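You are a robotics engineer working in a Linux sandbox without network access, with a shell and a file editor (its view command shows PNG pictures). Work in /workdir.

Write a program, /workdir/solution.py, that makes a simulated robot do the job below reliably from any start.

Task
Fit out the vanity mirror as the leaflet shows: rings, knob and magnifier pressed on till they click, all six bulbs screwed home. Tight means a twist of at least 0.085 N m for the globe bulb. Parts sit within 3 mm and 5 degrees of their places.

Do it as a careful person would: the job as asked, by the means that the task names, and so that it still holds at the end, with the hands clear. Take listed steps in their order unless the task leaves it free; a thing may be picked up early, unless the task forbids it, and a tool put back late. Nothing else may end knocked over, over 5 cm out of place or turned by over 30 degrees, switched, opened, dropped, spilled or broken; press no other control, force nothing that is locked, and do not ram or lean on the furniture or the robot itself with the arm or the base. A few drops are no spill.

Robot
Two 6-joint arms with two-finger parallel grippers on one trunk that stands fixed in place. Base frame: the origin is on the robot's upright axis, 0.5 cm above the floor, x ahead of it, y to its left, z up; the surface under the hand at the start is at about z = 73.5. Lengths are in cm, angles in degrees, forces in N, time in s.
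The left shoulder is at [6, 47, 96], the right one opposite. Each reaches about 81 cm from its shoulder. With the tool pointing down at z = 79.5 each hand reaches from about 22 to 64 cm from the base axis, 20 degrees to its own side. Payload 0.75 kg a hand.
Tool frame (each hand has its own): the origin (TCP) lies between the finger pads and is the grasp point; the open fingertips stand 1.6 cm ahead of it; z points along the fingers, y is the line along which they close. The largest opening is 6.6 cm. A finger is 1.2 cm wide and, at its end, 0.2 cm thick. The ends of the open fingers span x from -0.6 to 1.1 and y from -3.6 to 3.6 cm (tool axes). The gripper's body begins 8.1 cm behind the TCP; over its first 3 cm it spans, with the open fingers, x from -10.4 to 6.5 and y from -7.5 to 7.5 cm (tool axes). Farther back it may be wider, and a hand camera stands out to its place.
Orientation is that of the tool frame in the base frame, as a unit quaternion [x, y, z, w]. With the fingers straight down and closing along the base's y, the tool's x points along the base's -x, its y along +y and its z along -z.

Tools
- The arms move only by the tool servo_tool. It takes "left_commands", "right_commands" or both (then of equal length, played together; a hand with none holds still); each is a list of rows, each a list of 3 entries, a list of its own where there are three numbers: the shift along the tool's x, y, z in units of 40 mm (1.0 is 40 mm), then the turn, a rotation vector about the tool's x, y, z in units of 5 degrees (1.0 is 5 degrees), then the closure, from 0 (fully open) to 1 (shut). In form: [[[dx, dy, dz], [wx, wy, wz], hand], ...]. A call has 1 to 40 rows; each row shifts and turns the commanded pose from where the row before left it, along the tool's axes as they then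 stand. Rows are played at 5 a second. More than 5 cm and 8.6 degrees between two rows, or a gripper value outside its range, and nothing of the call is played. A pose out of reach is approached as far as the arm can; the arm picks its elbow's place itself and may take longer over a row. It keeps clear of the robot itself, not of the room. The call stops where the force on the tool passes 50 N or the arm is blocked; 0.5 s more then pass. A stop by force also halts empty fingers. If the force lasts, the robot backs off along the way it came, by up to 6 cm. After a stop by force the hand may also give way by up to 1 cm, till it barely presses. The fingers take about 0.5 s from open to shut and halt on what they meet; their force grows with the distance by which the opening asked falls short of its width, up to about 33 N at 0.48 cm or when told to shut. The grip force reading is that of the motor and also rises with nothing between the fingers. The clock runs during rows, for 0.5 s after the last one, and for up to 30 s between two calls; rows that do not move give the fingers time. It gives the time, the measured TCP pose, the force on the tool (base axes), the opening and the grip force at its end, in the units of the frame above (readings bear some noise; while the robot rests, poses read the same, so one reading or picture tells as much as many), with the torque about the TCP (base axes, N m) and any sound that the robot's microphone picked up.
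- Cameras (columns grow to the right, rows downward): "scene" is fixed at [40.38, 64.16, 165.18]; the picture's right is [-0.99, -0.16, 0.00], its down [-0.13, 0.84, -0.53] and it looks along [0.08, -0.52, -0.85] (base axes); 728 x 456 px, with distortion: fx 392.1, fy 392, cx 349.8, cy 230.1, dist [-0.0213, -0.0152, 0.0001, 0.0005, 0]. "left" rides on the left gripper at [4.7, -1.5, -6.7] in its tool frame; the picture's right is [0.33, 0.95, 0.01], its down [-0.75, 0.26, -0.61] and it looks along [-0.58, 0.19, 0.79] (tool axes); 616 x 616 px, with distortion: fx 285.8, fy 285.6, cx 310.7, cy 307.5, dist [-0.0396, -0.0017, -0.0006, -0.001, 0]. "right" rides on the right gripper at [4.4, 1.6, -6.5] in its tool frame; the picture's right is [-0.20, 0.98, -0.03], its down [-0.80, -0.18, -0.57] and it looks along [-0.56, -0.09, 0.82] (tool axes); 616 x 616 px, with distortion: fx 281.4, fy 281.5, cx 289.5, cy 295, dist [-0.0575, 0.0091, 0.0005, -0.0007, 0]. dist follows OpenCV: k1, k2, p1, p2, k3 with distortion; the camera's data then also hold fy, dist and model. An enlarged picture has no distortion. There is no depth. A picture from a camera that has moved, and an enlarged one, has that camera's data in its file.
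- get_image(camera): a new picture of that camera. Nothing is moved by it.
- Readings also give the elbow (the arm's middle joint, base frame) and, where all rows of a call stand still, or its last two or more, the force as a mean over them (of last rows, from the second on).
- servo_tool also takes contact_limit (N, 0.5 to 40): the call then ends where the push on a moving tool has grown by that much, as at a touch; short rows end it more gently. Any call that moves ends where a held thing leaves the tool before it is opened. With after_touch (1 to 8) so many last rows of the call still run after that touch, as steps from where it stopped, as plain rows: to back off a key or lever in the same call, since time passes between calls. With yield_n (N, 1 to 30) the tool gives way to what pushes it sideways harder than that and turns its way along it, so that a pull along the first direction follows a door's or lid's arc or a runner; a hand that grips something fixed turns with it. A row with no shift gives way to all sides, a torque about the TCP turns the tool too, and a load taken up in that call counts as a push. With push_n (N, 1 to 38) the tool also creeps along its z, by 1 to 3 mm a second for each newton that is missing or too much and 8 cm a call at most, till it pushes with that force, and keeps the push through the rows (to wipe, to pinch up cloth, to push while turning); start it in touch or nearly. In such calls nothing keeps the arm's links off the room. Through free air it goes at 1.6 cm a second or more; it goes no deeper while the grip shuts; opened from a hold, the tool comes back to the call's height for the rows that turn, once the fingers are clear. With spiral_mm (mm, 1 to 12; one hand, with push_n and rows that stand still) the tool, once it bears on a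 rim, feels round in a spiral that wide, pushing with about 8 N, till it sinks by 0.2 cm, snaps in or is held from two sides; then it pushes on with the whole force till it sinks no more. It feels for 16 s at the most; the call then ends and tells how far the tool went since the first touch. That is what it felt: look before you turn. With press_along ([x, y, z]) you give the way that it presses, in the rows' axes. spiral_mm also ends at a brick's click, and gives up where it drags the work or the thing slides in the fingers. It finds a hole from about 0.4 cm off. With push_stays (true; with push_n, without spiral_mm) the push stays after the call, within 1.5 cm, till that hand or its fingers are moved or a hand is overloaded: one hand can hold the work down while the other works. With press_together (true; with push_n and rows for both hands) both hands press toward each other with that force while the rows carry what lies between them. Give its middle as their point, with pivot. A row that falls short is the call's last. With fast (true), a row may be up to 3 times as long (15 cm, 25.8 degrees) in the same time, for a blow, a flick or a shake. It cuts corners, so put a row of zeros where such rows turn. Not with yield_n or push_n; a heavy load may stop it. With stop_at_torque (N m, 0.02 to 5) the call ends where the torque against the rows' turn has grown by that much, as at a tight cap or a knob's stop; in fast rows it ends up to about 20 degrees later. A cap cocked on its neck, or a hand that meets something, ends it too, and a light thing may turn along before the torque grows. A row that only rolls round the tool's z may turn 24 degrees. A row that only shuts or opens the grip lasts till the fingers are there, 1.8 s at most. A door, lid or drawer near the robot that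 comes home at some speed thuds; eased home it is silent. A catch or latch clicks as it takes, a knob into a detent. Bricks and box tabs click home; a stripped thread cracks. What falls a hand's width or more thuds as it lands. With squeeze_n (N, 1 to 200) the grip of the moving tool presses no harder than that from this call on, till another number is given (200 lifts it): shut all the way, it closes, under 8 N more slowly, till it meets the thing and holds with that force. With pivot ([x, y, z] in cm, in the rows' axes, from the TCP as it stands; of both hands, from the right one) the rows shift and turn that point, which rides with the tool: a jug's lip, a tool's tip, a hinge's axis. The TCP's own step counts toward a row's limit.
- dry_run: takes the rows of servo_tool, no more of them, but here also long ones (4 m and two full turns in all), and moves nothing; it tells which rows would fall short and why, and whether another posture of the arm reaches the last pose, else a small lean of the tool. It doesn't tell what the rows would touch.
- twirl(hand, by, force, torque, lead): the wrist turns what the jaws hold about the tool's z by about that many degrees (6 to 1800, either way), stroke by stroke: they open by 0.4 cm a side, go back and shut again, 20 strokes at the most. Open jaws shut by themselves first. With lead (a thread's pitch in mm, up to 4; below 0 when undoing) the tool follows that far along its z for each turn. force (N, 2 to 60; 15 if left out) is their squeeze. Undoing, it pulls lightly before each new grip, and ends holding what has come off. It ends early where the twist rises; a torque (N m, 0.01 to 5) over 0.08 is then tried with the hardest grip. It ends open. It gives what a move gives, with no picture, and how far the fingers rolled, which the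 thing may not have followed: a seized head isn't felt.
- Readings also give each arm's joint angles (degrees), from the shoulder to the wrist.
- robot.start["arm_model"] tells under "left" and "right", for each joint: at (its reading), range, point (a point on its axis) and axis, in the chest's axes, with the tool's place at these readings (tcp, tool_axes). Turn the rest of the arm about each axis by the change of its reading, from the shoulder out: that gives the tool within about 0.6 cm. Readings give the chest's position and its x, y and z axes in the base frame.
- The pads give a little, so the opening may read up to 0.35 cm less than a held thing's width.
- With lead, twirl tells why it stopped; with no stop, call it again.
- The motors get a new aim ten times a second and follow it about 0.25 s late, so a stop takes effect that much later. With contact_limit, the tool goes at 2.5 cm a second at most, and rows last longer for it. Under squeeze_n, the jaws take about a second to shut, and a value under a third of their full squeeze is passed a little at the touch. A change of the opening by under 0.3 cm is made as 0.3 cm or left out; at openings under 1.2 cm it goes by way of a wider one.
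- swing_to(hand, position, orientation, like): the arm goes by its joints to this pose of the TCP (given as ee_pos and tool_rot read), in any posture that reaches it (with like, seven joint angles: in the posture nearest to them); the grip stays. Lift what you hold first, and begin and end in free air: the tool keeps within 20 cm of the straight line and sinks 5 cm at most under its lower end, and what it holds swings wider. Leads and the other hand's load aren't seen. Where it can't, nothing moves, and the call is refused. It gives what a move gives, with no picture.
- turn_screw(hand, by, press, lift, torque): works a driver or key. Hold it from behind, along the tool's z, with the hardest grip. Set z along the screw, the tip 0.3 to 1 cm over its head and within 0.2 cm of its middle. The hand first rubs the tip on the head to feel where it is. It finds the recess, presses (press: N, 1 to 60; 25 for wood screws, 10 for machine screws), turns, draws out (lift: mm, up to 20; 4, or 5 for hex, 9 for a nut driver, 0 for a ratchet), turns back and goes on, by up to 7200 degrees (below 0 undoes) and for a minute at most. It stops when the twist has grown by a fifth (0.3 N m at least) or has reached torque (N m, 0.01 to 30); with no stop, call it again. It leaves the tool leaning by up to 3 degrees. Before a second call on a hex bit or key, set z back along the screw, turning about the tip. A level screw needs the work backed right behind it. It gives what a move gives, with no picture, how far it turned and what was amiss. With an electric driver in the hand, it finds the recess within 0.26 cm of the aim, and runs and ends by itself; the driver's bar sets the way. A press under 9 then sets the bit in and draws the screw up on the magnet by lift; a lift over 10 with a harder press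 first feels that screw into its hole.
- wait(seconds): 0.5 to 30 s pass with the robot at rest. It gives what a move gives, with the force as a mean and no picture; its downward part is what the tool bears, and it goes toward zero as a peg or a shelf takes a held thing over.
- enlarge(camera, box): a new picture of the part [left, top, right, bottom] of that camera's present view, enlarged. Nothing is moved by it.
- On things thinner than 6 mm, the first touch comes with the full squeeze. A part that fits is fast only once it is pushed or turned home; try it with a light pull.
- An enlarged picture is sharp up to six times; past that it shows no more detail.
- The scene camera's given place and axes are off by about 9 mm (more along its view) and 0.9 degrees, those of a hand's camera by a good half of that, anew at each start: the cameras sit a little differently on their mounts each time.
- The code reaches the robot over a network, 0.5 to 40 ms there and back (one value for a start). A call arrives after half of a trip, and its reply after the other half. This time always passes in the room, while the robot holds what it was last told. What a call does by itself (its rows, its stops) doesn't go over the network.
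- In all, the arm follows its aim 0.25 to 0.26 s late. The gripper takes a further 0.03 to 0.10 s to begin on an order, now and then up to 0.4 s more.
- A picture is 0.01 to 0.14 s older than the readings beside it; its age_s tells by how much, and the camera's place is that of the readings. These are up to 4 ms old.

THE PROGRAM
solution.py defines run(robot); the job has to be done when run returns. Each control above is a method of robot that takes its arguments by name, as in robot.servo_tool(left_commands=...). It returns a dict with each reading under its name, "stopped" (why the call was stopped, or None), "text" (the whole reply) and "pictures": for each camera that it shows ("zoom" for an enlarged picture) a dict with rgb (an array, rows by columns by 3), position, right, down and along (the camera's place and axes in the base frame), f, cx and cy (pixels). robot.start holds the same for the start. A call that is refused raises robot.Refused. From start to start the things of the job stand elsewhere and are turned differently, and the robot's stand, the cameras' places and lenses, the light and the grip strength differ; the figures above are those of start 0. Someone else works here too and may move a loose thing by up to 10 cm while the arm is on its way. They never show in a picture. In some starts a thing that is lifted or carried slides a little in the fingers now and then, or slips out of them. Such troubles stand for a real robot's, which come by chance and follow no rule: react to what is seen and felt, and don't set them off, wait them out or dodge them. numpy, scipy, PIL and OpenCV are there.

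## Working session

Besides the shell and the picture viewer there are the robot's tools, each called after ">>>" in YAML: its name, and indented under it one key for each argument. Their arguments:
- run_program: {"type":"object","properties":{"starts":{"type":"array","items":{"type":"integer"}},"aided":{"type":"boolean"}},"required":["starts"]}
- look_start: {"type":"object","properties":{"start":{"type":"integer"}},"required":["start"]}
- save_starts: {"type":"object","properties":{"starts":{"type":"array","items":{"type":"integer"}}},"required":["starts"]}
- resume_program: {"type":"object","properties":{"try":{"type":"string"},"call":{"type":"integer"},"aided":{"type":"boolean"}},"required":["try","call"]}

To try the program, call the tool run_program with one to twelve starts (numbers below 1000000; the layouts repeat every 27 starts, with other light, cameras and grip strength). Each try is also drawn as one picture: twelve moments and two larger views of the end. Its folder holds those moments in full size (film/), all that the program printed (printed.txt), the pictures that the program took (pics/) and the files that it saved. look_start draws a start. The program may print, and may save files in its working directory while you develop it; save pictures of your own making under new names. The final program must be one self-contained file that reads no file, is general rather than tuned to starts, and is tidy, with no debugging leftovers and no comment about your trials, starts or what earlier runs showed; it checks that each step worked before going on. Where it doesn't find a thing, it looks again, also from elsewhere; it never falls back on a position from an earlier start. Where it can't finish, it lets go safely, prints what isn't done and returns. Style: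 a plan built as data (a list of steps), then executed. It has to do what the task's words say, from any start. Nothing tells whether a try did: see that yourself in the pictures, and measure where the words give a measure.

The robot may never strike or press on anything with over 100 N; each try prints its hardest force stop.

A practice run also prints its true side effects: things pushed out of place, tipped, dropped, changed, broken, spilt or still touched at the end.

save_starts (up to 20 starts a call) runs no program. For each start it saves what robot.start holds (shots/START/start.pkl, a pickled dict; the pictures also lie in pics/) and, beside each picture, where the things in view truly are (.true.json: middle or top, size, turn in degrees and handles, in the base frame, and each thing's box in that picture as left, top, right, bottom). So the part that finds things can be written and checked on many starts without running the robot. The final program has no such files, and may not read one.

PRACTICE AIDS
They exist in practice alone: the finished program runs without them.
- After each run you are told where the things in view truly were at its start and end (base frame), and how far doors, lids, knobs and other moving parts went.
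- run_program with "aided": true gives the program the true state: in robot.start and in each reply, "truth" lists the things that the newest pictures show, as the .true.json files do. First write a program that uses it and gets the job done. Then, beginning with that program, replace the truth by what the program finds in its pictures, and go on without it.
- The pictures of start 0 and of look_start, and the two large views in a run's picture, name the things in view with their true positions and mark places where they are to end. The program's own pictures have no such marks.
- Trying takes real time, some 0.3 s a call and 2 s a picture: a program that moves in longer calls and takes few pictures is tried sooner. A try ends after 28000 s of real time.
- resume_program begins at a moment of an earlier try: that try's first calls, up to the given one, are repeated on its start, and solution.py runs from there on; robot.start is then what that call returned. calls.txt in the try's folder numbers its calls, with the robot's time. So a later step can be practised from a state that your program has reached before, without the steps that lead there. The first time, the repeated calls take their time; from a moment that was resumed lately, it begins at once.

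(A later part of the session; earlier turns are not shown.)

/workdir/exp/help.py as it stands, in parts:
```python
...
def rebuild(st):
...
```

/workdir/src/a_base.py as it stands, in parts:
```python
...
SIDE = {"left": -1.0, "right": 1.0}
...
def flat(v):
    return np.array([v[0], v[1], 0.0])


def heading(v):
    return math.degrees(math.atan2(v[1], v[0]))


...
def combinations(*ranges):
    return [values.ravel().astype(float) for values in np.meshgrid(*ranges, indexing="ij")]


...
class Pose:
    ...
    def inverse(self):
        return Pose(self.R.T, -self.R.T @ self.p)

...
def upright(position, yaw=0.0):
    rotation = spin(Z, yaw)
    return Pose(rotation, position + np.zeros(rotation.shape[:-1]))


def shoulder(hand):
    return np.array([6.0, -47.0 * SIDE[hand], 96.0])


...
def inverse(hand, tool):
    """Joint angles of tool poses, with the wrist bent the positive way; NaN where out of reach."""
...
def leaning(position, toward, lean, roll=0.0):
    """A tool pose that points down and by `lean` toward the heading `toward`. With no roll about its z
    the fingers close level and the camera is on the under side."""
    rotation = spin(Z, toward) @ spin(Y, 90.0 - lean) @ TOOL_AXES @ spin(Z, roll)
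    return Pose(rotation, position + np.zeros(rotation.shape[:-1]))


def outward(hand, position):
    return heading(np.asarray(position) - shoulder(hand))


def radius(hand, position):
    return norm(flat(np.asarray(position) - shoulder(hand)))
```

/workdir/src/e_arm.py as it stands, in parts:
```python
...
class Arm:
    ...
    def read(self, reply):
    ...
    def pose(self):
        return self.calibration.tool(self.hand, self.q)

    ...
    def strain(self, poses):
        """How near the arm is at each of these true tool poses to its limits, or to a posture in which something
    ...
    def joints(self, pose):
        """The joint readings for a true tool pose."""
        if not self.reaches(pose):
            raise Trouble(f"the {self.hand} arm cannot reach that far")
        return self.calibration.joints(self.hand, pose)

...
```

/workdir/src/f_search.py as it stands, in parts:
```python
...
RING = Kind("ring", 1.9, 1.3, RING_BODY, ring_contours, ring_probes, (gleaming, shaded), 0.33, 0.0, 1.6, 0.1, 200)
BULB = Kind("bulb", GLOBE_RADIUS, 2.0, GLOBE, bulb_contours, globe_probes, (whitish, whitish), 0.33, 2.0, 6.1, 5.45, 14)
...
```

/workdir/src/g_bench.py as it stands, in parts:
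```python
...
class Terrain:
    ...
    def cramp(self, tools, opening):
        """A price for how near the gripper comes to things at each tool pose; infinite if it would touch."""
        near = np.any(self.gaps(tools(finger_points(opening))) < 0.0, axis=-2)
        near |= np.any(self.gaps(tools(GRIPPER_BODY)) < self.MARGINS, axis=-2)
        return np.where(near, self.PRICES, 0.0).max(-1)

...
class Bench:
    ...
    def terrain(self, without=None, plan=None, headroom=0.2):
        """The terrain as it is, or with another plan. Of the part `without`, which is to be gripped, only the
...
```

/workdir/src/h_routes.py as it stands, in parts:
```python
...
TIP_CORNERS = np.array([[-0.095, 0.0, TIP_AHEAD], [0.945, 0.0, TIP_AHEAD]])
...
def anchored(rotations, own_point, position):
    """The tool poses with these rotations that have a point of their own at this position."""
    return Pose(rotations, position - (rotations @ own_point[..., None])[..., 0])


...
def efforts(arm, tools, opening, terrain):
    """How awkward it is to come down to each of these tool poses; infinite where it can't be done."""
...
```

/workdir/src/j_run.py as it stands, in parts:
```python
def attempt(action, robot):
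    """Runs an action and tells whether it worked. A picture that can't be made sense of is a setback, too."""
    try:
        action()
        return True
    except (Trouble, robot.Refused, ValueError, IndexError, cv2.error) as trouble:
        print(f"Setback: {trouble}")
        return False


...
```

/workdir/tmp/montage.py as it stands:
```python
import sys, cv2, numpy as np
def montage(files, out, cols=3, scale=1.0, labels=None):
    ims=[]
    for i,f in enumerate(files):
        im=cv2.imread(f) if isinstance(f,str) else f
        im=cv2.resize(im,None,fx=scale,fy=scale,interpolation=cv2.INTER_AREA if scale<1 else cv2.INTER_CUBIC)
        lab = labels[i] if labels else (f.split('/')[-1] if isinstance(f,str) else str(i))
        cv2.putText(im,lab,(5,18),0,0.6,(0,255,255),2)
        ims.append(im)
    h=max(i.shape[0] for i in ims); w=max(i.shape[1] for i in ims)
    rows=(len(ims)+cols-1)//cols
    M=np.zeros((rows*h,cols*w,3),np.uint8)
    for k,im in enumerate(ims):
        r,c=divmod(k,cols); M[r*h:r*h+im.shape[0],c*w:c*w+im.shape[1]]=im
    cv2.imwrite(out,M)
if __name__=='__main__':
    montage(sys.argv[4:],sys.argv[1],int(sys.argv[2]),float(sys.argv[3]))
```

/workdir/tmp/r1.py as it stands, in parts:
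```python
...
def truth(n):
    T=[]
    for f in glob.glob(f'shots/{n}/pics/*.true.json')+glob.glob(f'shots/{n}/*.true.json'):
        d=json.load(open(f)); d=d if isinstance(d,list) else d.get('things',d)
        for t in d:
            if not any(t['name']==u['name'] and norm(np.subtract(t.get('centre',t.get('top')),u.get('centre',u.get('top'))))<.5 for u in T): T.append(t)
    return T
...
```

View /workdir/runs/049_start397/film.png

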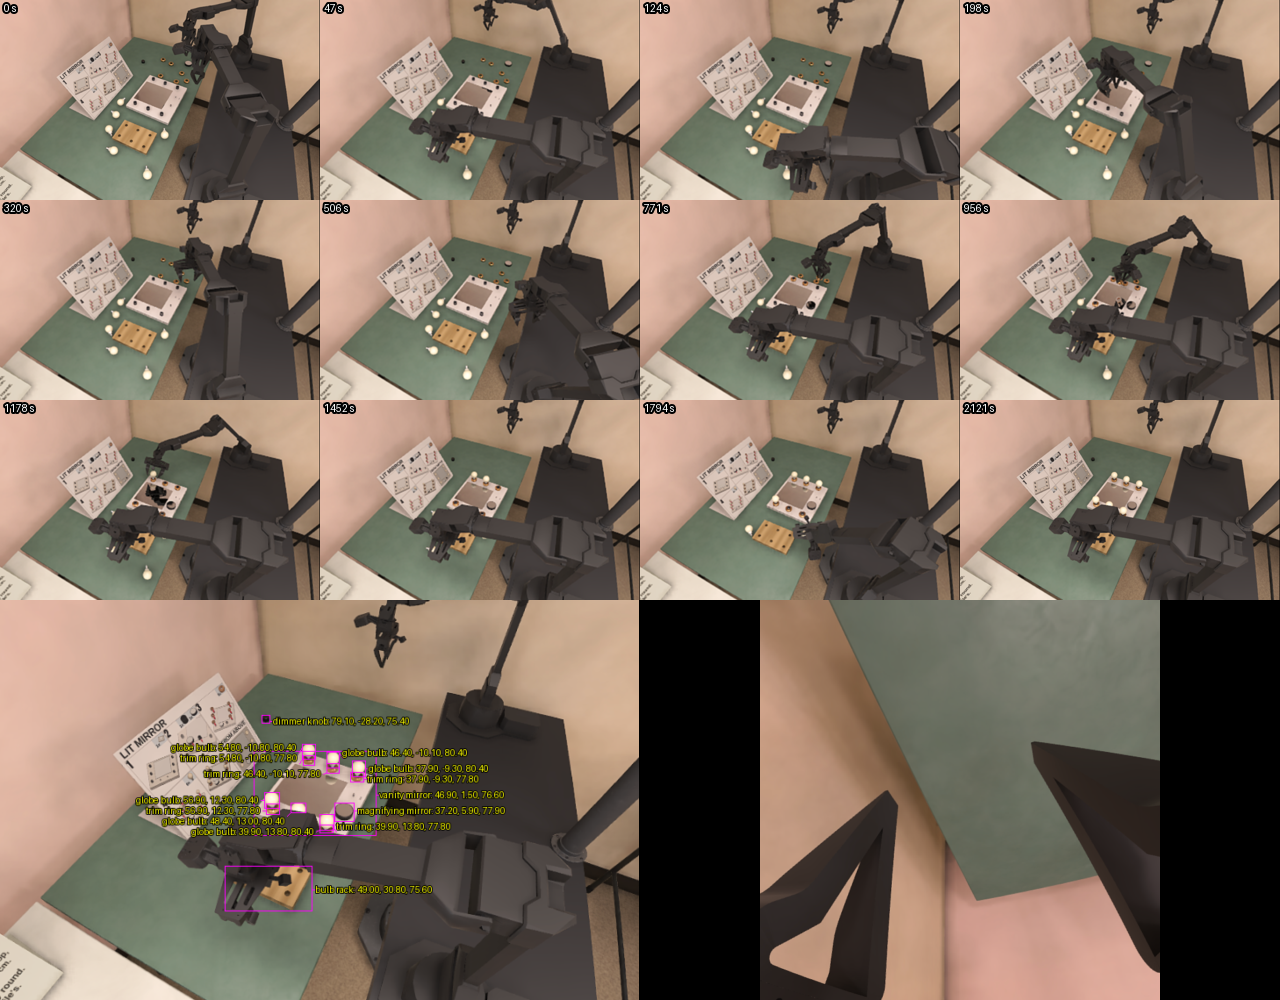

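```bash
cd /workdir && for r in 027 028 032 035 037 038 046 047 048 049; do n=$(ls -d runs/${r}_* | wc -l); echo "== $r ($n)"; for d in runs/${r}_*; do s=$(grep -h "Setback\|Not done" $d/printed.txt 2>/dev/null | sed 's/Setback: //' | cut -c1-70 | uniq -c | awk '{$1=$1};1' | tr '\n' ';'); [ -n "$s" ] && echo "$(basename $d): $s" | cut -c1-330; done; done
```

```text
== 027 (6)
027_start217: 4 the knob is no longer where it was;1 Not done: knob.;
027_start218: 1 the bulb does not get tight;
027_start222: 1 the ring is no longer where it was;1 the fingers missed the ring;3 the mirror is not where it was;
027_start238: 1 the ring is no longer where it was;1 the left arm was stopped: stopped in row 6 (left hand): the held thing;1 the bulb sits badly in the fingers;1 the bulb does not go on;4 no bulb lies where it can be taken;1 Not done: bulb.;
027_start239: 1 the bulb sits badly in the fingers;
== 028 (12)
028_start223: 1 the ring is no longer where it was;1 the fingers missed the ring;
028_start225: 1 the knob is no longer where it was;1 no ring lies where it can be taken;
028_start226: 1 the magnifier is no longer where it was;1 the ring does not go on;
028_start227: 1 the bulb does not go on;1 the fingers missed the bulb;5 the bulb is not in its socket;1 Not done: bulb.;
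028_start228: 1 no bulb lies where it can be taken;
028_start229: 1 the ring is no longer where it was;
028_start232: 1 the magnifier is no longer where it was;1 no magnifier lies where it can be taken;1 the magnifier is no longer where it was;1 the fingers missed the magnifier;2 the magnifier is no longer where it was;1 Not done: magnifier.;
028_start244: 1 the ring does not go on;1 there is no room to lay the ring down;2 the ring does not go on;1 there is no room to lay the ring down;1 the ring sits badly in the fingers;2 the ring does not go on;1 there is no room to lay the ring down;1 no ring lies where it can be taken;1 Not done: ring, bulb.;
028_start265: 1 the ring is no longer where it was;1 the fingers missed the bulb;
== 032 (12)
032_start227: 1 no ring lies where it can be taken;1 the bulb sits badly in the fingers;
032_start232: 1 the right arm was stopped: stopped in row 3 (right hand): the arm was;
032_start234: 1 the ring does not go on;
032_start240: 1 the ring did not click;
032_start243: 7 the ring did not click;1 the ring sits badly in the fingers;1 the fingers missed the ring;1 the ring is no longer where it was;1 Not done: ring, bulb.;
032_start244: 1 the ring is no longer where it was;1 the bulb sits badly in the fingers;
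032_start246: 1 the ring sits badly in the fingers;
== 035 (12)
035_start270: 1 the ring sits askew;1 the ring sits badly in the fingers;
035_start271: 1 the knob is no longer where it was;1 the ring sits badly in the fingers;1 the fingers missed the ring;1 the ring is no longer where it was;1 the fingers missed the ring;1 the bulb sits badly in the fingers;
035_start272: 1 the ring sits badly in the fingers;
035_start273: 1 the magnifier is no longer where it was;1 the right arm was stopped: stopped in row 30 (right hand): the held th;1 the ring is no longer where it was;6 no ring lies where it can be taken;1 Not done: ring, bulb.;
035_start274: 1 the knob is no longer where it was;1 no ring lies where it can be taken;
035_start275: 1 the ring is no longer where it was;
035_start291: 1 the left arm cannot reach that far;
035_start292: 1 the fingers missed the ring;1 the ring sits badly in the fingers;
== 037 (12)
037_start304: 1 the bulb is not in its socket;3 no bulb lies where it can be taken;2 the bulb is no longer where it was;1 no bulb could be brought to its place;1 the bulb is no longer where it was;1 Not done: bulb.;
037_start308: 1 the bulb sits badly in the fingers;
037_start313: 2 no knob lies where it can be taken;
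037_start314: 1 the fingers missed the ring;1 the left arm was stopped: stopped in row 5 (left hand): the held thing;
037_start315: 1 the ring is no longer where it was;
== 038 (12)
038_start324: 1 the magnifier sits badly in the fingers;1 the left arm was stopped: stopped in row 5 (left hand): the held thing;
038_start327: 1 the magnifier is no longer where it was;
038_start332: 1 the ring is no longer where it was;6 no ring lies where it can be taken;1 Not done: ring, bulb.;
038_start335: 1 the ring is no longer where it was;1 the bulb sits badly in the fingers;
038_start339: 1 the fingers missed the bulb;
038_start345: 1 the fingers missed the bulb;3 no bulb lies where it can be taken;4 the bulb is no longer where it was;1 Not done: bulb.;
038_start346: 1 the bulb sits badly in the fingers;1 the left arm was stopped: stopped in row 6 (left hand): the held thing;
038_start349: 1 the fingers missed the ring;
== 046 (12)
046_start352: 1 the knob is no longer where it was;1 the magnifier is no longer where it was;
046_start354: 1 the ring sits badly in the fingers;
046_start355: 1 the magnifier is no longer where it was;
046_start356: 1 the ring sits badly in the fingers;
046_start357: 1 the ring sits badly in the fingers;1 the right arm was stopped: stopped in row 5 (right hand): the arm was;1 a hand is still full;1 the left arm cannot reach that far;
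046_start358: 1 the fingers missed the ring;
046_start362: 1 no ring lies where it can be taken;
== 047 (12)
047_start363: 1 the magnifier is no longer where it was;
047_start364: 1 the left arm cannot reach that far;
047_start365: 1 the magnifier is no longer where it was;
047_start368: 2 the left arm cannot reach that far;
047_start372: 1 the magnifier is no longer where it was;1 the fingers missed the ring;4 no ring lies where it can be taken;1 the left arm was stopped: stopped in row 3 (left hand): the force on t;1 the left arm was stopped: stopped in row 5 (left hand): the force on t;1 a hand is still full;1 the left arm was stopped: stopped in
047_start373: 1 no bulb could be brought to its place;
== 048 (12)
048_start376: 1 the knob is no longer where it was;
048_start377: 1 the ring does not go on;1 the mirror is not where it was;
048_start378: 1 the ring is no longer where it was;
048_start381: 1 the bulb has left the fingers;1 the bulb is no longer where it was;
048_start382: 1 the mirror is not where it was;
048_start383: 1 the ring did not click;
== 049 (12)
049_start390: 1 the ring is no longer where it was;
049_start391: 1 the magnifier is no longer where it was;
049_start393: 1 the ring is no longer where it was;
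049_start396: 1 the ring sits badly in the fingers;
049_start397: 1 the knob is no longer where it was;6 no knob lies where it can be taken;1 Not done: knob.;
```

```bash
cd /workdir && cat tmp/tt.py; cat exp/dev.py; cat exp/help.py | head -120; cat exp/empty.py
```

```text
NOSHOW=1
exec(open('/workdir/tmp/an.py').read())
# tt.py RUN name x y r lo hi : truth of things near a place
G=Log(sys.argv[1]); name=sys.argv[2]; x,y,r=map(float,sys.argv[3:6]); lo,hi=map(int,sys.argv[6:8]); last=None
for n in range(lo,hi+1):
    T=[{k:v for k,v in t.items() if k not in('name','box','boxes')} for t in G.calls[n]['r'].get('truth') or [] if name in t['name'] and math.hypot(t['centre'][0]-x,t['centre'][1]-y)<r]
    if T and str(T)!=last: print(n,T); last=str(T)


import pickle, time, traceback, sys
np.set_printoptions(precision=2,suppress=True,linewidth=200)
LOG=[]; SPY=[None]
class Spy:
    def __init__(s,robot): s.robot=robot; s.start=robot.start; s.Refused=robot.Refused; s.n=0; s.t=0; s.truth=robot.start.get('truth'); LOG.append(dict(call='start',r=robot.start)); SPY[0]=s
    def __getattr__(s,name):
        def f(**kw):
            r=getattr(s.robot,name)(**kw); s.n+=1; s.last=r; s.t=r.get('t',s.t)
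            if r.get('truth'): s.truth=r['truth']
            q=dict(r)
            if name in('get_image','enlarge'): q['pictures']={k:{**v,'rgb':cv2.imencode('.webp',np.asarray(v['rgb'],np.uint8),[cv2.IMWRITE_WEBP_QUALITY,92])[1]} for k,v in q['pictures'].items()}
            else: q.pop('truth',None); q.pop('text',None)
            LOG.append(dict(call=name,n=s.n,kw=kw,r=q)); return r
        return f
def note(tag,**kw): LOG.append(dict(call='note',tag=tag,n=SPY[0].n,t=SPY[0].t,**kw))
def plain(x):
    if isinstance(x,Pose): return ('Pose',x.R.copy(),x.p.copy())
    if isinstance(x,Fit): return ('Fit',plain(x.pose),x.support,x.matches)
    if isinstance(x,Part): return ('Part',x.kind.name,plain(x.pose))
    if isinstance(x,Step): return ('Step',x.kind.name,x.seat.copy(),x.placed,x.done)
    if isinstance(x,Move): return ('Move',x.cost,x.arm.hand,plain(x.part),plain(x.hold),plain(x.relay))
    if isinstance(x,Arm): return ('Arm',x.hand,x.q.copy(),x.command.copy(),plain(x.load),plain(x.mount),x.opening,x.force.copy(),x.leads.copy(),x.palette and (x.palette.table,x.palette.white),plain(x.given_mount),x.way.copy(),x.closure)
    if isinstance(x,(list,tuple)): return [plain(y) for y in x] if len(x)<20 else None
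    if isinstance(x,np.ndarray): return x.copy() if x.size<50 else None
    return x if isinstance(x,(int,float,str,bool,np.floating,np.bool_)) else None
FIT=[None]
def state():
    f=FIT[0]; return dict(cal=f.calibration.state.copy(),cov=f.calibration.covariance.astype(np.float32),arms=plain(f.arms),loose=plain(f.loose),plan=plain(f.plan),on_table=f.on_table is not None and np.packbits(f.on_table),rack=plain(f.rack),leaflet=plain(f.leaflet))
def trace(owner,name,full=False):
    old=owner[name] if isinstance(owner,dict) else getattr(owner,name); static=not isinstance(owner,dict) and isinstance(owner.__dict__.get(name),staticmethod)
    def new(*a,**k):
        if isinstance(a[0],Bench): FIT[0]=a[0]
        note('>'+name,args=plain(a),state=state() if full else None)
        try: r=old(*a,**k)
        except Exception as e: note('!'+name,error=str(e)); raise
        note('<'+name,args=plain(a),result=plain(r),state=state() if full else None); return r
    if isinstance(owner,dict): owner[name]=new
    else: setattr(owner,name,staticmethod(new) if static else new)
for name in('pick','locate','measure_load','lay_down','put_on','press','screw','bulb_height','carry_out','recover','sight_mirror'): trace(Fitter,name,True)
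for name in('travel','tighten','screwing_pose','release'): trace(Fitter,name)
for name in('follow_mirror','take_stock'): trace(Bench,name,True)
for name in('line','follow','feel_round'): trace(Arm,name)
trace(Router,'best_move'); trace(globals(),'fit_pose')
final_run=run
def run(robot):
    t0=time.process_time()
    try: (main if 'main' in globals() else final_run)(Spy(robot))
    except Exception: traceback.print_exc(file=sys.stdout)
    print('calls',SPY[0].n,'pics',sum(e['call'] in('get_image','enlarge') for e in LOG),'t',round(SPY[0].t),'cpu',round(time.process_time()-t0))
    pickle.dump(LOG,open('log.pkl','wb'))
def P_(t): return t and Pose(t[1],t[2])
KINDS={k.name:k for k,_ in PARTS}
def part_(t): return t and Part(KINDS[t[1]],P_(t[2]))
def seat_(s): return next(x for x in SOCKETS+[THIN_PEG,THICK_PEG] if np.allclose(x,s))
def rebuild(st):
    B=Fitter.__new__(Fitter); B.calibration=Calibration(); B.calibration.state=st['cal'].copy(); B.calibration.covariance=st['cov'].astype(float); B.arms=[]
    for t in st['arms']:
        a=Arm.__new__(Arm); a.calibration=B.calibration; a.hand,a.q,a.command,a.load,a.mount,a.opening,a.force,a.leads=t[1],t[2],t[3],part_(t[4]),P_(t[5]),t[6],t[7],t[8]; a.given_mount=P_(t[10])
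        a.way,a.closure=t[11:13] if len(t)>11 else (-np.ones(6),0.); a.clicked=False; a.stopped=None; a.stops_in_a_row=0; a.shunned=[]; B.missed=[]; B.setbacks=0
        a.palette=Palette.__new__(Palette); a.palette.table,a.palette.white=t[9] or (None,None); B.arms.append(a)
    B.loose=[part_(t) for t in st['loose'] or []]; B.plan=[Step(KINDS[t[1]],seat_(t[2]),t[3],t[4]) for t in st['plan'] or []]; B.rack=P_(st['rack']); B.leaflet=P_(st['leaflet'])
    if st.get('on_table') is None: B.on_table=np.zeros(CHART_SIZE,np.uint8); paint(B.on_table,np.transpose(combinations((30,80),(-52,52))),1)
    elif st['on_table'] is not False: B.on_table=np.unpackbits(st['on_table'])[:CHART_SIZE[0]*CHART_SIZE[1]].reshape(CHART_SIZE)
    return B
def revive(robot,run,n):
    L=pickle.load(open(f'/workdir/runs/{run}/log.pkl','rb')); B=rebuild([e for e in L if e.get('state') and e['n']==n][-1]['state']); FIT[0]=B
    for a in B.arms: a.robot=robot
    robot.n=n; return B
def revive_at(robot,run,n):
    """state at any call n: last full state, last follow, then rolls and grips"""
    L=pickle.load(open(f'/workdir/runs/{run}/log.pkl','rb')); B=rebuild([e for e in L if e.get('state') and e['n']<=n][-1]['state']); FIT[0]=B
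    for a in B.arms:
        a.robot=robot; k=[e for e in L if e.get('tag')=='<follow' and e['n']<=n and e['args'][0][1]==a.hand][-1]; t=k['args'][0]
        a.command,a.leads,a.way,a.closure,a.load=t[3],t[8],t[11],t[12],part_(t[4])
        for e in L:
            rows=e.get('kw',{}).get(a.hand+'_commands')
            if rows and k['n']<e['n']<=n: a.command=a.command+TWIST*SIDE[a.hand]*5*sum(r[1][2] for r in rows); a.closure=rows[-1][2]
        a.read(robot.start) if a.hand+'_ee_pos' in robot.start else None; a.clicked=False
    robot.n=n; return B
```

```bash
cd /workdir && cat > tmp/mv.py <<'E'
import pickle,glob,math,sys,numpy as np,gc
def rad(c): return min(math.hypot(c[0]-6,c[1]-47),math.hypot(c[0]-6,c[1]+47))
for d in sorted(glob.glob('/workdir/runs/0[234]*_*')):
    r=d.split('/')[-1]
    if r[:3] not in ('027','028','032','035','037','038','046','047','048'): continue
    try:
        if 'no longer' not in open(d+'/printed.txt').read(): continue
        L=pickle.load(open(d+'/log.pkl','rb'))
    except Exception as e: print(r,'nolog'); continue
    k=[e for e in L if e.get('tag')=='!locate'][0]['n']
    a=[e for e in L if e.get('tag')=='>locate' and e['n']<=k][-1]['args'][2]
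    before=[t for e in L if e.get('call')!='note' and e.get('n',0)<k-8 for t in e['r'].get('truth') or []]
    after=[t for e in L if e.get('call')!='note' and k<=e.get('n',0)<k+50 for t in e['r'].get('truth') or []]
    new={(t['name'],tuple(np.round(t['centre'],0))) for t in after if not any(u['name']==t['name'] and math.dist(u['centre'],t['centre'])<1 for u in before)}
    print(r,a[1],np.round(a[2][2],1),'r %.1f'%rad(a[2][2]),'->',[(n,[float(x) for x in c],'r %.1f d %.1f'%(rad(c),math.dist(c[:2],a[2][2][:2]))) for n,c in new],flush=True)
    del L; gc.collect()
E
timeout 560 python tmp/mv.py
```

```text
027_start217 knob [ 35.  -33.   74.5] r 32.2 -> []
027_start222 ring [ 49.5 -18.   74.3] r 52.3 -> [('trim ring', [44.0, -19.0, 75.0], 'r 47.2 d 5.6')]
027_start238 ring [ 32.  -32.5  73.7] r 29.8 -> [('trim ring', [33.0, -24.0, 74.0], 'r 35.5 d 8.6'), ('trim ring', [32.0, -26.0, 74.0], 'r 33.4 d 6.5')]
028_start223 ring [ 34.5 -49.   74.9] r 28.6 -> []
028_start225 knob [30.1  3.5 74.2] r 49.8 -> [('dimmer knob', [32.0, -3.0, 75.0], 'r 51.1 d 6.7')]
028_start226 magnifier [ 31.5 -20.   74.1] r 37.1 -> []
028_start229 ring [ 62.5 -32.   74.6] r 58.5 -> [('trim ring', [64.0, -37.0, 75.0], 'r 58.9 d 5.2')]
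028_start232 magnifier [ 33.5 -20.5  76.7] r 38.2 -> []
028_start265 ring [ 58.5 -40.   73.7] r 53.0 -> [('trim ring', [55.0, -47.0, 74.0], 'r 49.0 d 7.8')]
032_start243 ring [ 40.  -32.   73.6] r 37.2 -> [('trim ring', [64.0, 16.0, 77.0], 'r 65.8 d 53.7'), ('trim ring', [41.0, -37.0, 74.0], 'r 36.4 d 5.1')]
032_start244 ring [ 42.5 -15.   74.6] r 48.5 -> []
035_start271 knob [45.4 -0.1 77.2] r 61.3 -> []
035_start273 magnifier [ 56.5 -43.5  73.8] r 50.6 -> []
035_start274 knob [ 34. -22.  74.] r 37.5 -> [('dimmer knob', [41.0, -16.0, 75.0], 'r 46.8 d 9.2')]
035_start275 ring [ 62.  -29.   74.7] r 58.8 -> [('trim ring', [59.0, -33.0, 76.0], 'r 54.8 d 5.0')]
037_start304 bulb [56.5  1.7 78.8] r 67.8 -> []
037_start315 ring [ 60.  -10.5  73.6] r 65.2 -> [('trim ring', [57.0, -14.0, 74.0], 'r 60.7 d 4.6')]
038_start327 magnifier [ 56.5 -43.5  73.9] r 50.6 -> [('magnifying mirror', [52.0, -49.0, 75.0], 'r 46.0 d 7.1')]
038_start332 ring [ 69.  -22.5  74.6] r 67.6 -> [('trim ring', [77.0, -22.0, 76.0], 'r 75.3 d 8.0')]
038_start335 ring [ 67.  -30.   73.8] r 63.3 -> [('trim ring', [58.0, 4.0, 77.0], 'r 67.5 d 35.2'), ('trim ring', [65.0, -24.0, 74.0], 'r 63.3 d 6.3'), ('trim ring', [38.0, -16.0, 77.0], 'r 44.6 d 32.2')]
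038_start345 bulb [63.4  6.7 78.1] r 70.2 -> []
046_start352 knob [45.2 -0.2 77.2] r 61.1 -> []
046_start355 magnifier [ 47.5 -20.5  74. ] r 49.2 -> [('magnifying mirror', [54.0, -20.0, 75.0], 'r 55.1 d 6.5')]
047_start363 magnifier [ 59.5 -50.5  74.6] r 53.6 -> []
047_start365 magnifier [ 70.  -20.   74.6] r 69.5 -> [('leaflet', [80.0, 5.0, 88.0], 'r 85.1 d 26.9'), ('magnifying mirror', [63.0, -29.0, 75.0], 'r 59.8 d 11.4')]
047_start372 magnifier [ 55.5 -26.   73.8] r 53.8 -> [('magnifying mirror', [50.0, -22.0, 74.0], 'r 50.6 d 6.8')]
048_start376 knob [ 34.5 -48.5  73.4] r 28.5 -> [('dimmer knob', [31.0, -41.0, 74.0], 'r 25.7 d 8.3')]
048_start378 ring [ 43.5 -25.5  73.6] r 43.2 -> [('magnifying mirror', [44.0, 12.0, 77.0], 'r 51.7 d 37.5'), ('trim ring', [48.0, -27.0, 74.0], 'r 46.5 d 4.7')]
048_start381 bulb [46.8 20.6 75.9] r 48.6 -> [('globe bulb', [46.0, 21.0, 78.0], 'r 47.7 d 0.9')]
```

```bash
cd /workdir && cat tmp/r1.py | head -30; cat tmp/lib.py | head -30; cat src/f_search.py | sed -n 1,400p | grep -n "Kind(" -A3; grep -n "class Kind" -A32 src/*.py; sed -n 1,75p src/c_shapes.py
```

```text
import json,glob,os
for f in('a_base','b_vision','c_shapes'): exec(open(f'src/{f}.py').read())
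np.set_printoptions(precision=0,suppress=True,linewidth=200)
def truth(n):
    T=[]
    for f in glob.glob(f'shots/{n}/pics/*.true.json')+glob.glob(f'shots/{n}/*.true.json'):
        d=json.load(open(f)); d=d if isinstance(d,list) else d.get('things',d)
        for t in d:
            if not any(t['name']==u['name'] and norm(np.subtract(t.get('centre',t.get('top')),u.get('centre',u.get('top'))))<.5 for u in T): T.append(t)
    return T
if __name__=='__main__':
  def r(h,p): return norm(flat(np.array(p)-shoulder(h)))
  for n in range(27):
    T=truth(n); m=[t for t in T if t['name']=='vanity mirror']
    if not m: continue
    M=upright(m[0]['centre'],m[0]['yaw'])
    S=[M(s) for s in SOCKETS]
    print(n,np.array(m[0]['centre'][:2]),round(m[0]['yaw']),'sock',' '.join(f"{r('left',s):.0f}/{r('right',s):.0f}" for s in S),'peg',' '.join(f"{r('left',M(s)):.0f}/{r('right',M(s)):.0f}" for s in(THICK_PEG,THIN_PEG)),
      'small',np.array([f([r('right',t['centre']) for t in T if t['name'] in('trim ring','dimmer knob','magnifying mirror')] or [0]) for f in(min,max)]),'bulb',np.sort([r('left',t['centre']) for t in T if t['name']=='globe bulb']))
import sys,pickle,glob,json,os,time; sys.path.insert(0,'/workdir/tmp')
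for f in sorted(glob.glob('/workdir/src/*.py')): exec(compile(open(f).read(),f,'exec'))
np.set_printoptions(precision=2,suppress=True,linewidth=200)
from montage import montage
def campose(pic):
    u,_,vt=np.linalg.svd(np.array([pic['right'],pic['down'],pic['along']],float).T); return Pose(u@vt,np.array(pic['position'],float))
def bgr(v): return np.clip(v.image[...,::-1],0,255).astype(np.uint8).copy()
def dots(im,uv,c=(0,0,255),r=1):
    for u in np.reshape(uv,(-1,2)): cv2.circle(im,(int(u[0]*16),int(u[1]*16)),int(r*16),c,-1,cv2.LINE_AA,4)
def drawfit(im,v,shape,pose,c=(0,0,255),r=1): dots(im,v.project(pose(gather(v,pose,shape(v,pose))[0])),c,r)
174:MAGNIFIER = Kind("magnifier", 2.7, 1.5, MAGNIFIER_BODY, magnifier_contours, wall_probes, (black, glassy), 0.11,
175-                 0.0, 1.0, 0.1, 200)
176:KNOB = Kind("knob", 1.3, 1.8, KNOB_BODY, knob_contours, disc_probes, (dusky, dusky), 0.33, 0.0, 1.0, 0.1, 200)
177:RING = Kind("ring", 1.9, 1.3, RING_BODY, ring_contours, ring_probes, (gleaming, shaded), 0.33, 0.0, 1.6, 0.1, 200)
178:BULB = Kind("bulb", GLOBE_RADIUS, 2.0, GLOBE, bulb_contours, globe_probes, (whitish, whitish), 0.33, 2.0, 6.1, 5.45, 14)
179-PARTS = ((MAGNIFIER, 1), (KNOB, 1), (RING, len(SOCKETS)), (BULB, len(SOCKETS)))
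180-LYING_TILT, SCREWED_HOME, THREAD_PITCH = 78.0, 4.58, 0.282
181-
src/f_search.py:146:class Kind:
src/f_search.py-147-    """`lying`, `entering` and `resting` are the heights of the part's frame: over the table, and over the
src/f_search.py-148-    mirror as it meets its peg or socket and when it has slid on."""
src/f_search.py-149-    name: str
src/f_search.py-150-    radius: float
src/f_search.py-151-    height: float
src/f_search.py-152-    body: np.ndarray
src/f_search.py-153-    contours: object
src/f_search.py-154-    probes: object
src/f_search.py-155-    likenesses: tuple
src/f_search.py-156-    distinctness: float
src/f_search.py-157-    lying: float
src/f_search.py-158-    entering: float
src/f_search.py-159-    resting: float
src/f_search.py-160-    squeeze: float
src/f_search.py-161-
src/f_search.py-162-    @property
src/f_search.py-163-    def opening(self):
src/f_search.py-164-        return min(2.0 * self.radius + 1.2, FULL_OPENING)
src/f_search.py-165-
src/f_search.py-166-    @property
src/f_search.py-167-    def raised_contours(self):
src/f_search.py-168-        return raised_ring_contours if self is RING else self.contours
src/f_search.py-169-
src/f_search.py-170-    def fills(self, opening):
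src/f_search.py-171-        return -0.65 < opening - 2.0 * self.radius < 0.2
src/f_search.py-172-
src/f_search.py-173-
src/f_search.py-174-MAGNIFIER = Kind("magnifier", 2.7, 1.5, MAGNIFIER_BODY, magnifier_contours, wall_probes, (black, glassy), 0.11,
src/f_search.py-175-                 0.0, 1.0, 0.1, 200)
src/f_search.py-176-KNOB = Kind("knob", 1.3, 1.8, KNOB_BODY, knob_contours, disc_probes, (dusky, dusky), 0.33, 0.0, 1.0, 0.1, 200)
src/f_search.py-177-RING = Kind("ring", 1.9, 1.3, RING_BODY, ring_contours, ring_probes, (gleaming, shaded), 0.33, 0.0, 1.6, 0.1, 200)
src/f_search.py-178-BULB = Kind("bulb", GLOBE_RADIUS, 2.0, GLOBE, bulb_contours, globe_probes, (whitish, whitish), 0.33, 2.0, 6.1, 5.45, 14)


# ---------------------------------------------------------------- shapes

FULL_OPENING, TIP_AHEAD = 6.6, 1.6

# The mirror's frame lies in the middle of its top face; the pegs are on the side of negative y.
PLATE_HALF, PLATE_HEIGHT, PLATE_ROUNDING = (15.0, 13.5), 2.6, 0.4
SOCKETS = [np.array([x, y, 0.0]) for x in (-11.6, 11.6) for y in (-8.0, 0.5, 9.0)]
SOCKET_RADIUS, SOCKET_HEIGHT = 1.0, 1.6
THICK_PEG, THIN_PEG, PEG_HEIGHT = np.array([-3.5, -10.0, 0.0]), np.array([4.0, -10.0, 0.0]), 1.0
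SOCKET_BODY = lathe((SOCKET_RADIUS, 0.0), (SOCKET_RADIUS, SOCKET_HEIGHT))
PLATE_TOP = np.transpose(combinations((-PLATE_HALF[0], PLATE_HALF[0]), (-PLATE_HALF[1], PLATE_HALF[1]), (0.0,)))
GLASS_CORNERS = np.array([[-8.3, -6.4, 0.0], [8.3, -6.4, 0.0], [8.3, 12.2, 0.0], [-8.3, 12.2, 0.0]])


def finger_corners(sign, opening):
    """The two corners of a fingertip, and the way their edges run for each cm toward the wrist."""
    face = sign * opening / 2.0
    near, far = np.array([0.945, face + sign * 0.02, TIP_AHEAD]), np.array([-0.095, face, TIP_AHEAD])
    return near, far, np.array([0.192, sign * 0.46, -1.0]), np.array([-0.341, sign * 0.09, -1.0])


def open_fingers(view, tool):
    contours = []
    for sign in (-1.0, 1.0):
        near, far, near_edge, far_edge = finger_corners(sign, FULL_OPENING)
        inside = np.array([0.0, sign * 3.9, 0.5])
        for points in (segment(near + 0.35 * near_edge, near + 2.6 * near_edge, 14),
                       segment(far + 0.35 * far_edge, far + 3.1 * far_edge, 14),
                       segment(0.65 * near + 0.35 * far, 0.12 * near + 0.88 * far, 6)):
            contours += curve(view, tool, points, points - inside, GREY)
    return contours


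def cover_fingers(view, tool, opening):
    for sign in (-1.0, 1.0):
        near, far, near_edge, far_edge = finger_corners(sign, opening)
        back = np.linspace(0.0, 9.0, 10)[:, None]
        view.cover(tool(np.r_[near + back * near_edge, far + back * far_edge]))
        knuckle = [[x, near[1] + sign * y, z] for x, y, z in
                   ((1.8, 0.3, -2.0), (1.9, 2.6, -2.0), (1.0, 4.2, -2.2), (2.4, 0.3, -6.0), (2.4, 4.0, -6.0),
                    (-2.5, 4.5, -6.0), (-2.5, 0.8, -6.0))]
        view.cover(tool(knuckle))


def plate_contours(view, pose):
    """The plate's rounded rim and the edges of its glass."""
    eye = pose.inverse()(view.pose.p)
    contours = []
    for axis, other in ((0, 1), (1, 0)):
        for sign in (-1.0, 1.0):
            outward, along = sign * np.eye(3)[axis], np.eye(3)[other]
            facing = eye @ outward > PLATE_HALF[axis]
            height = 0.6 - PLATE_HEIGHT if facing else -PLATE_ROUNDING
            core = outward * (PLATE_HALF[axis] - PLATE_ROUNDING) + Z * height
            grazing = unit(np.cross(along, eye - core))
            grazing *= np.sign(grazing @ outward)
            reach = along * (PLATE_HALF[other] - 1.0)
            points = segment(core - reach, core + reach, 64) + PLATE_ROUNDING * grazing
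            contours += curve(view, pose, points, grazing, -RED, 0.2 if facing else 0.7)
    for start, end in zip(GLASS_CORNERS, np.roll(GLASS_CORNERS, -1, axis=0)):
        points = segment(start, end, 46)[1:-1]
        contours += curve(view, pose, points, np.cross(unit(end - start), Z), ANY_CHANGE, 0.5)
    return contours


# The frame of a ring, the knob or the magnifier lies in the middle of its under side.
RING_BODY = lathe((1.9, 0.0), (1.9, 1.0), (1.6, 1.3))
KNOB_BODY = lathe((1.3, 0.0), (1.3, 1.65), (1.15, 1.8))
MAGNIFIER_BODY = lathe((2.7, 0.0), (2.7, 1.38), (2.58, 1.5))


def ring_contours(view, pose):
    """The edges of a ring's top; its wall mirrors the table."""
```

```bash
cd /workdir && cat > tmp/r5.py <<'E'
__name__='x'
exec(open('/workdir/tmp/r1.py').read())
rng=np.random.default_rng(0); R=[]
for n in range(27):
    T=[t for t in truth(n) if t['name'] in('trim ring','dimmer knob','magnifying mirror')]
    for t in T:
        c=np.array(t['centre']); r=min(radius(h,c) for h in SIDE)
        if r>65: print(n,t['name'],c,round(r,1))
        w=0.5/6 if 'ring' in t['name'] else 0.25
        for _ in range(400):
            a=rng.uniform(0,6.283); d=rng.uniform(4.5,9.5); p=c+d*np.array([math.cos(a),math.sin(a),0]); R.append((min(radius(h,p) for h in SIDE),w))
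R=np.array(R)
for lim in (72,73,74,75,76,77,78,79): print(lim,round(100*R[R[:,0]>lim,1].sum()/R[:,1].sum(),2))
E
python tmp/r5.py; grep -n "def finger_points" -A22 src/c_shapes.py; grep -n "GRIPPER_BODY" -A5 src/c_shapes.py
```

```text
2 trim ring [ 69. -24.  74.] 67.0
6 trim ring [66. -8. 75.] 71.4
8 trim ring [ 69. -22.  76.] 67.9
8 magnifying mirror [64.  7. 76.] 70.8
10 trim ring [61. -4. 75.] 69.9
14 trim ring [ 65. -14.  75.] 67.5
14 magnifying mirror [ 69. -21.  75.] 68.0
17 dimmer knob [ 63. -15.  74.] 65.6
18 trim ring [ 60. -10.  74.] 65.7
18 dimmer knob [ 65. -18.  74.] 65.4
19 dimmer knob [ 71. -28.  75.] 67.3
22 trim ring [ 66. -16.  74.] 67.5
23 trim ring [ 71. -19.  74.] 70.9
25 trim ring [ 68. -24.  74.] 65.8
72 2.48
73 1.82
74 1.25
75 0.82
76 0.51
77 0.29
78 0.16
79 0.07
129:def finger_points(opening):
130-    """Points on the fingers' outside."""
131-    return np.array([[x, sign * (opening / 2.0 + y), TIP_AHEAD - back]
132-                     for back in (0.0, 0.8, 1.7, 2.8, 4.2, 5.8, 7.5) for sign in (-1.0, 1.0)
133-                     for x in (max(-0.1 - 0.34 * back, -2.5), 0.95 + 0.19 * back)
134-                     for y in (0.0, min(0.2 + 0.46 * back, 3.6))])
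135-
136-
137-def box_points(*spans):
138-    """Points on the outside of a box, about 2.5 cm apart."""
139-    points = np.transpose(combinations(*(np.linspace(low, high, round((high - low) / 2.5) + 1) for low, high in spans)))
140-    return points[np.any((points == points.min(0)) | (points == points.max(0)), axis=1)]
141-
142-
143-# The gripper's rail, its bracket, its linkage, the camera and the wrist.
144-GRIPPER_BODY = np.concatenate([box_points((-2.8, 2.8), (-7.8, 7.8), (-9.5, -6.8)),
145-                               box_points((-10.7, -5.0), (-3.4, 3.4), (-12.5, -7.8)),
146-                               box_points((4.5, 6.8), (-6.0, 6.0), (-11.0, -7.8)),
147-                               box_points((3.6, 5.8), (-2.6, 2.6), (-7.8, -6.0)),
148-                               np.transpose(combinations((-3.8, 0.0, 3.8), (-3.8, 0.0, 3.8), (-15.0, -19.0, -23.5)))])
144:GRIPPER_BODY = np.concatenate([box_points((-2.8, 2.8), (-7.8, 7.8), (-9.5, -6.8)),
145-                               box_points((-10.7, -5.0), (-3.4, 3.4), (-12.5, -7.8)),
146-                               box_points((4.5, 6.8), (-6.0, 6.0), (-11.0, -7.8)),
147-                               box_points((3.6, 5.8), (-2.6, 2.6), (-7.8, -6.0)),
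148-                               np.transpose(combinations((-3.8, 0.0, 3.8), (-3.8, 0.0, 3.8), (-15.0, -19.0, -23.5)))])
```

```bash
cd /workdir && sed -n 1,40p tmp/an.py && cat > tmp/d1.py <<'E'
exec(open('/workdir/tmp/lib.py').read()); exec(open('/workdir/exp/help.py').read())
L=pickle.load(open('/workdir/runs/038_start332/log.pkl','rb'))
S=[e for e in L if e.get('tag')=='<take_stock']
for e in S[:4]:
    B=rebuild(e['state']); print(e['n'],B.table,[(p.kind.name,p.pose.p,round(radius('right',p.pose.p),1)) for p in B.loose if p.kind is not BULB])
B=rebuild(S[2]['state']); arm=B.arms[1]; part=[p for p in B.loose if p.kind is RING][0]
toward=outward('right',part.pose.p); out=upright(np.zeros(3),toward)(X)
T=B.terrain(without=part)
for corner,h in ((1,1.3),(1,1.8),(1,1.0),(0,1.0),(0,1.6),(1,0.3)):
    rs,leans=combinations(np.arange(70,78,.1),np.arange(40,64,1))
    P=flat(shoulder('right'))+rs[:,None]*out+Z*(B.table+h)
    tools=anchored(leaning(part.pose.p,toward,leans).R,TIP_CORNERS[corner],P)
    for name,c in (('efforts',efforts(arm,tools,1.0,T)),('strain',arm.strain(tools)),('strain+cramp',arm.strain(tools)+T.cramp(tools,1.0))):
        k=np.argmax(np.where(np.isfinite(c),rs,0)); print(corner,h,name,round(rs[k],1),leans[k],B.calibration.joints('right',tools[k]))
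E
python tmp/d1.py
```

```text
exec(open('/workdir/tmp/off.py').read())
exec(open('/workdir/exp/help.py').read())
class Log:
    def __init__(s,run):
        d=run if '/' in run else (glob.glob(f'/workdir/runs/{run}')+sorted(glob.glob(f'/workdir/runs/{run}*')))[0]; s.dir=d
        s.L=pickle.load(open(d+'/log.pkl','rb')); s.calls={e['n']:e for e in s.L if e['call'] not in('note','start')}
    def notes(s,tag): return [(i,e) for i,e in enumerate(s.L) if e.get('tag')==tag]
    def bench(s,st): return rebuild(st)
    def view(s,B,n):
        e=s.calls[n]; hand=e['kw']['camera']; a=[x for x in B.arms if x.hand==hand][0]; pic=list(unpack(e['r'])['pictures'].values())[0]
        r=next(s.calls[k]['r'] for k in range(n,0,-1) if hand+'_ee_pos' in s.calls[k]['r']); a.clicked=False; a.read(r)
        a.q=refined(hand,a.q,camera_pose(pic)@a.given_mount.inverse(),.02); v=HandView(pic,a); v.place(); v.truth=e['r'].get('truth'); return v
    def lastpic(s,n): return next(k for k in range(n,0,-1) if s.calls[k]['call'] in('get_image','enlarge'))
    def nextpic(s,n): return next(k for k in range(n+1,10**4) if s.calls[k]['call'] in('get_image','enlarge'))
    def show(s,lo=0,hi=1e9,fits=False):
        depth=0; last=(0,0,0,0); m0=0
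        for e in s.L:
            if e['call']=='start' or not lo<=e['n']<=hi: continue
            if e['call']!='note':
                r=e['r']
                if r.get('stopped') or r.get('heard'): print('     ',e['n'],r.get('stopped'),r.get('heard'))
                continue
            t=e['tag']; a=e.get('args'); R=e.get('result')
            if t[0]=='!': print(e['n'],t,e['error'][:50]) if t[1:] not in('carry_out','pick','put_on') else 0
            elif t=='>carry_out': print(e['n'],'==',a[1][1],a[1][2][:2],'t',round(e['t']))
            elif t=='<best_move': print(e['n'],'move',f'{R[1]:.1f}',R[2],R[3][2][2],'lean',round(float(lean_of(P_(R[3][2])@P_(R[4])))),'relay' if R[5] else '',R[5][2] if R[5] else '')
            elif t=='<fit_pose': last=R; fits and print('      fit',f'{R[2]:.2f}',R[3])
            elif t=='<locate': print(e['n'],' locate',f'{last[2]:.2f}',P_(a[2][2]).step_to(P_(R)))
            elif t=='>measure_load': before=part_(a[1][4])
            elif t=='<measure_load': print(e['n'],' load',f'{last[2]:.2f}',last[3],before.pose.step_to(part_(a[1][4]).pose),f'w{a[1][6]:.2f}')
            elif t=='>follow_mirror': m0=e['state']['cal'][44:]; k0=0
            elif t=='<follow_mirror' and lo<e['n']: print(e['n'],' mirror',R,f'{last[2]:.2f}',last[3],e['state']['cal'][44:]-m0)
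            elif t in('<bulb_height','<tighten'): print(e['n'],' ',t[1:],round(R,3),f'{last[2]:.2f}')
            elif t=='<screwing_pose': print(e['n'],' screw',R[0][1],'lean',round(math.degrees(math.acos(-R[1][2,2]))),R[2])
            elif t in('>press','>put_on','>lay_down','>recover'): print(e['n'],' ',t[1:])
if __name__=='__main__' and len(sys.argv)>1 and 'NOSHOW' not in globals():
    G=Log(sys.argv[1]); G.show(*map(int,sys.argv[2:4]))
58 74.62984029465994 [('ring', array([ 45.5 , -31.  ,  74.63]), 42.6), ('ring', array([ 32.  , -28.  ,  74.63]), 32.2), ('ring', array([ 37.  , -14.  ,  74.63]), 45.3), ('ring', array([ 69.  , -22.5 ,  74.63]), 67.6), ('ring', array([ 63.5 , -20.  ,  74.63]), 63.5), ('ring', array([ 49.5 , -16.5 ,  74.63]), 53.1), ('knob', array([28.5 ,  5.  , 74.63]), 56.7), ('magnifier', array([64.5 ,  6.5 , 74.63]), 79.3)]
395 74.69442667968409 [('ring', array([ 76.  , -23.  ,  74.69]), 74.0)]
450 74.70349171399691 [('ring', array([ 76.5, -22.5,  74.7]), 74.6)]
496 74.70607661266918 [('ring', array([ 76.5 , -22.5 ,  74.71]), 74.6)]
1 1.3 efforts 73.4 51.0 [21.04 66.59 47.59 -6.35 14.38 -1.06]
1 1.3 strain 74.9 55.0 [21.03 69.78 43.34 -6.69 11.44 -0.75]
1 1.3 strain+cramp 73.7 53.0 [21.04 66.81 48.34 -6.72 11.41 -0.69]
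1 1.8 efforts 73.4 51.0 [21.04 65.95 47.87 -6.32 14.73 -1.09]
1 1.8 strain 75.2 56.0 [21.03 69.75 42.99 -6.79 10.82 -0.65]
1 1.8 strain+cramp 73.8 54.0 [21.04 66.16 49.26 -6.96 10.14 -0.46]
1 1.0 efforts 73.4 51.0 [21.04 66.98 47.4  -6.37 14.17 -1.04]
1 1.0 strain 74.8 55.0 [21.03 69.88 43.76 -6.77 10.92 -0.66]
1 1.0 strain+cramp 73.7 53.0 [21.04 67.2  48.14 -6.75 11.21 -0.67]
0 1.0 efforts 73.9 50.0 [21.04 67.9  46.56 -6.27 15.1  -1.14]
0 1.0 strain 74.9 54.0 [21.03 69.77 45.12 -6.81 10.66 -0.61]
0 1.0 strain+cramp 73.9 50.0 [21.04 67.9  46.56 -6.27 15.1  -1.14]
0 1.6 efforts 73.9 50.0 [21.04 67.11 46.95 -6.25 15.49 -1.17]
0 1.6 strain 75.3 55.0 [21.03 69.93 44.18 -6.85 10.45 -0.58]
0 1.6 strain+cramp 74.3 53.0 [21.04 67.44 48.13 -6.79 10.98 -0.63]
1 0.3 efforts 73.2 50.0 [21.04 67.68 46.81 -6.28 15.06 -1.13]
1 0.3 strain 74.4 54.0 [21.03 69.91 44.53 -6.74 11.12 -0.69]
1 0.3 strain+cramp 73.3 51.0 [21.04 67.62 47.53 -6.45 13.4  -0.96]
```

```bash
cd /workdir && cat >> tmp/d1.py <<'E'
print('leaflet',B.leaflet.p,heading(B.leaflet.R[:,0]),B.leaflet.inverse()(part.pose.p))
for e in L:
    if e['call']!='note' and e.get('n',0) in range(400,450):
        for t in e['r'].get('truth') or []:
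            if t['name']=='leaflet' or t['name']=='trim ring' and t['centre'][0]>74: last=globals().setdefault('D',{}); last[t['name']]=t
print(D)
E
python tmp/d1.py | tail -2; ls runs/038_start332 | head
```

```text
leaflet [70.   4.  74.7] -8.0 [ 10.12 -25.34   0.  ]
{'trim ring': {'name': 'trim ring', 'centre': [76.8, -22.3, 75.5], 'size': [3.8, 3.6, 1.3], 'yaw': 158.0, 'tilt': 0, 'foot_top_z': [74.8, 76.1]}, 'leaflet': {'name': 'leaflet', 'centre': [79.6, 3.2, 88.1], 'size': [42.0, 19.3, 26.5], 'yaw': -98.0, 'tilt': 0, 'foot_top_z': [74.8, 101.4]}}
calls.txt
film
film.png
log.pkl
pics
printed.txt
solution.py
```

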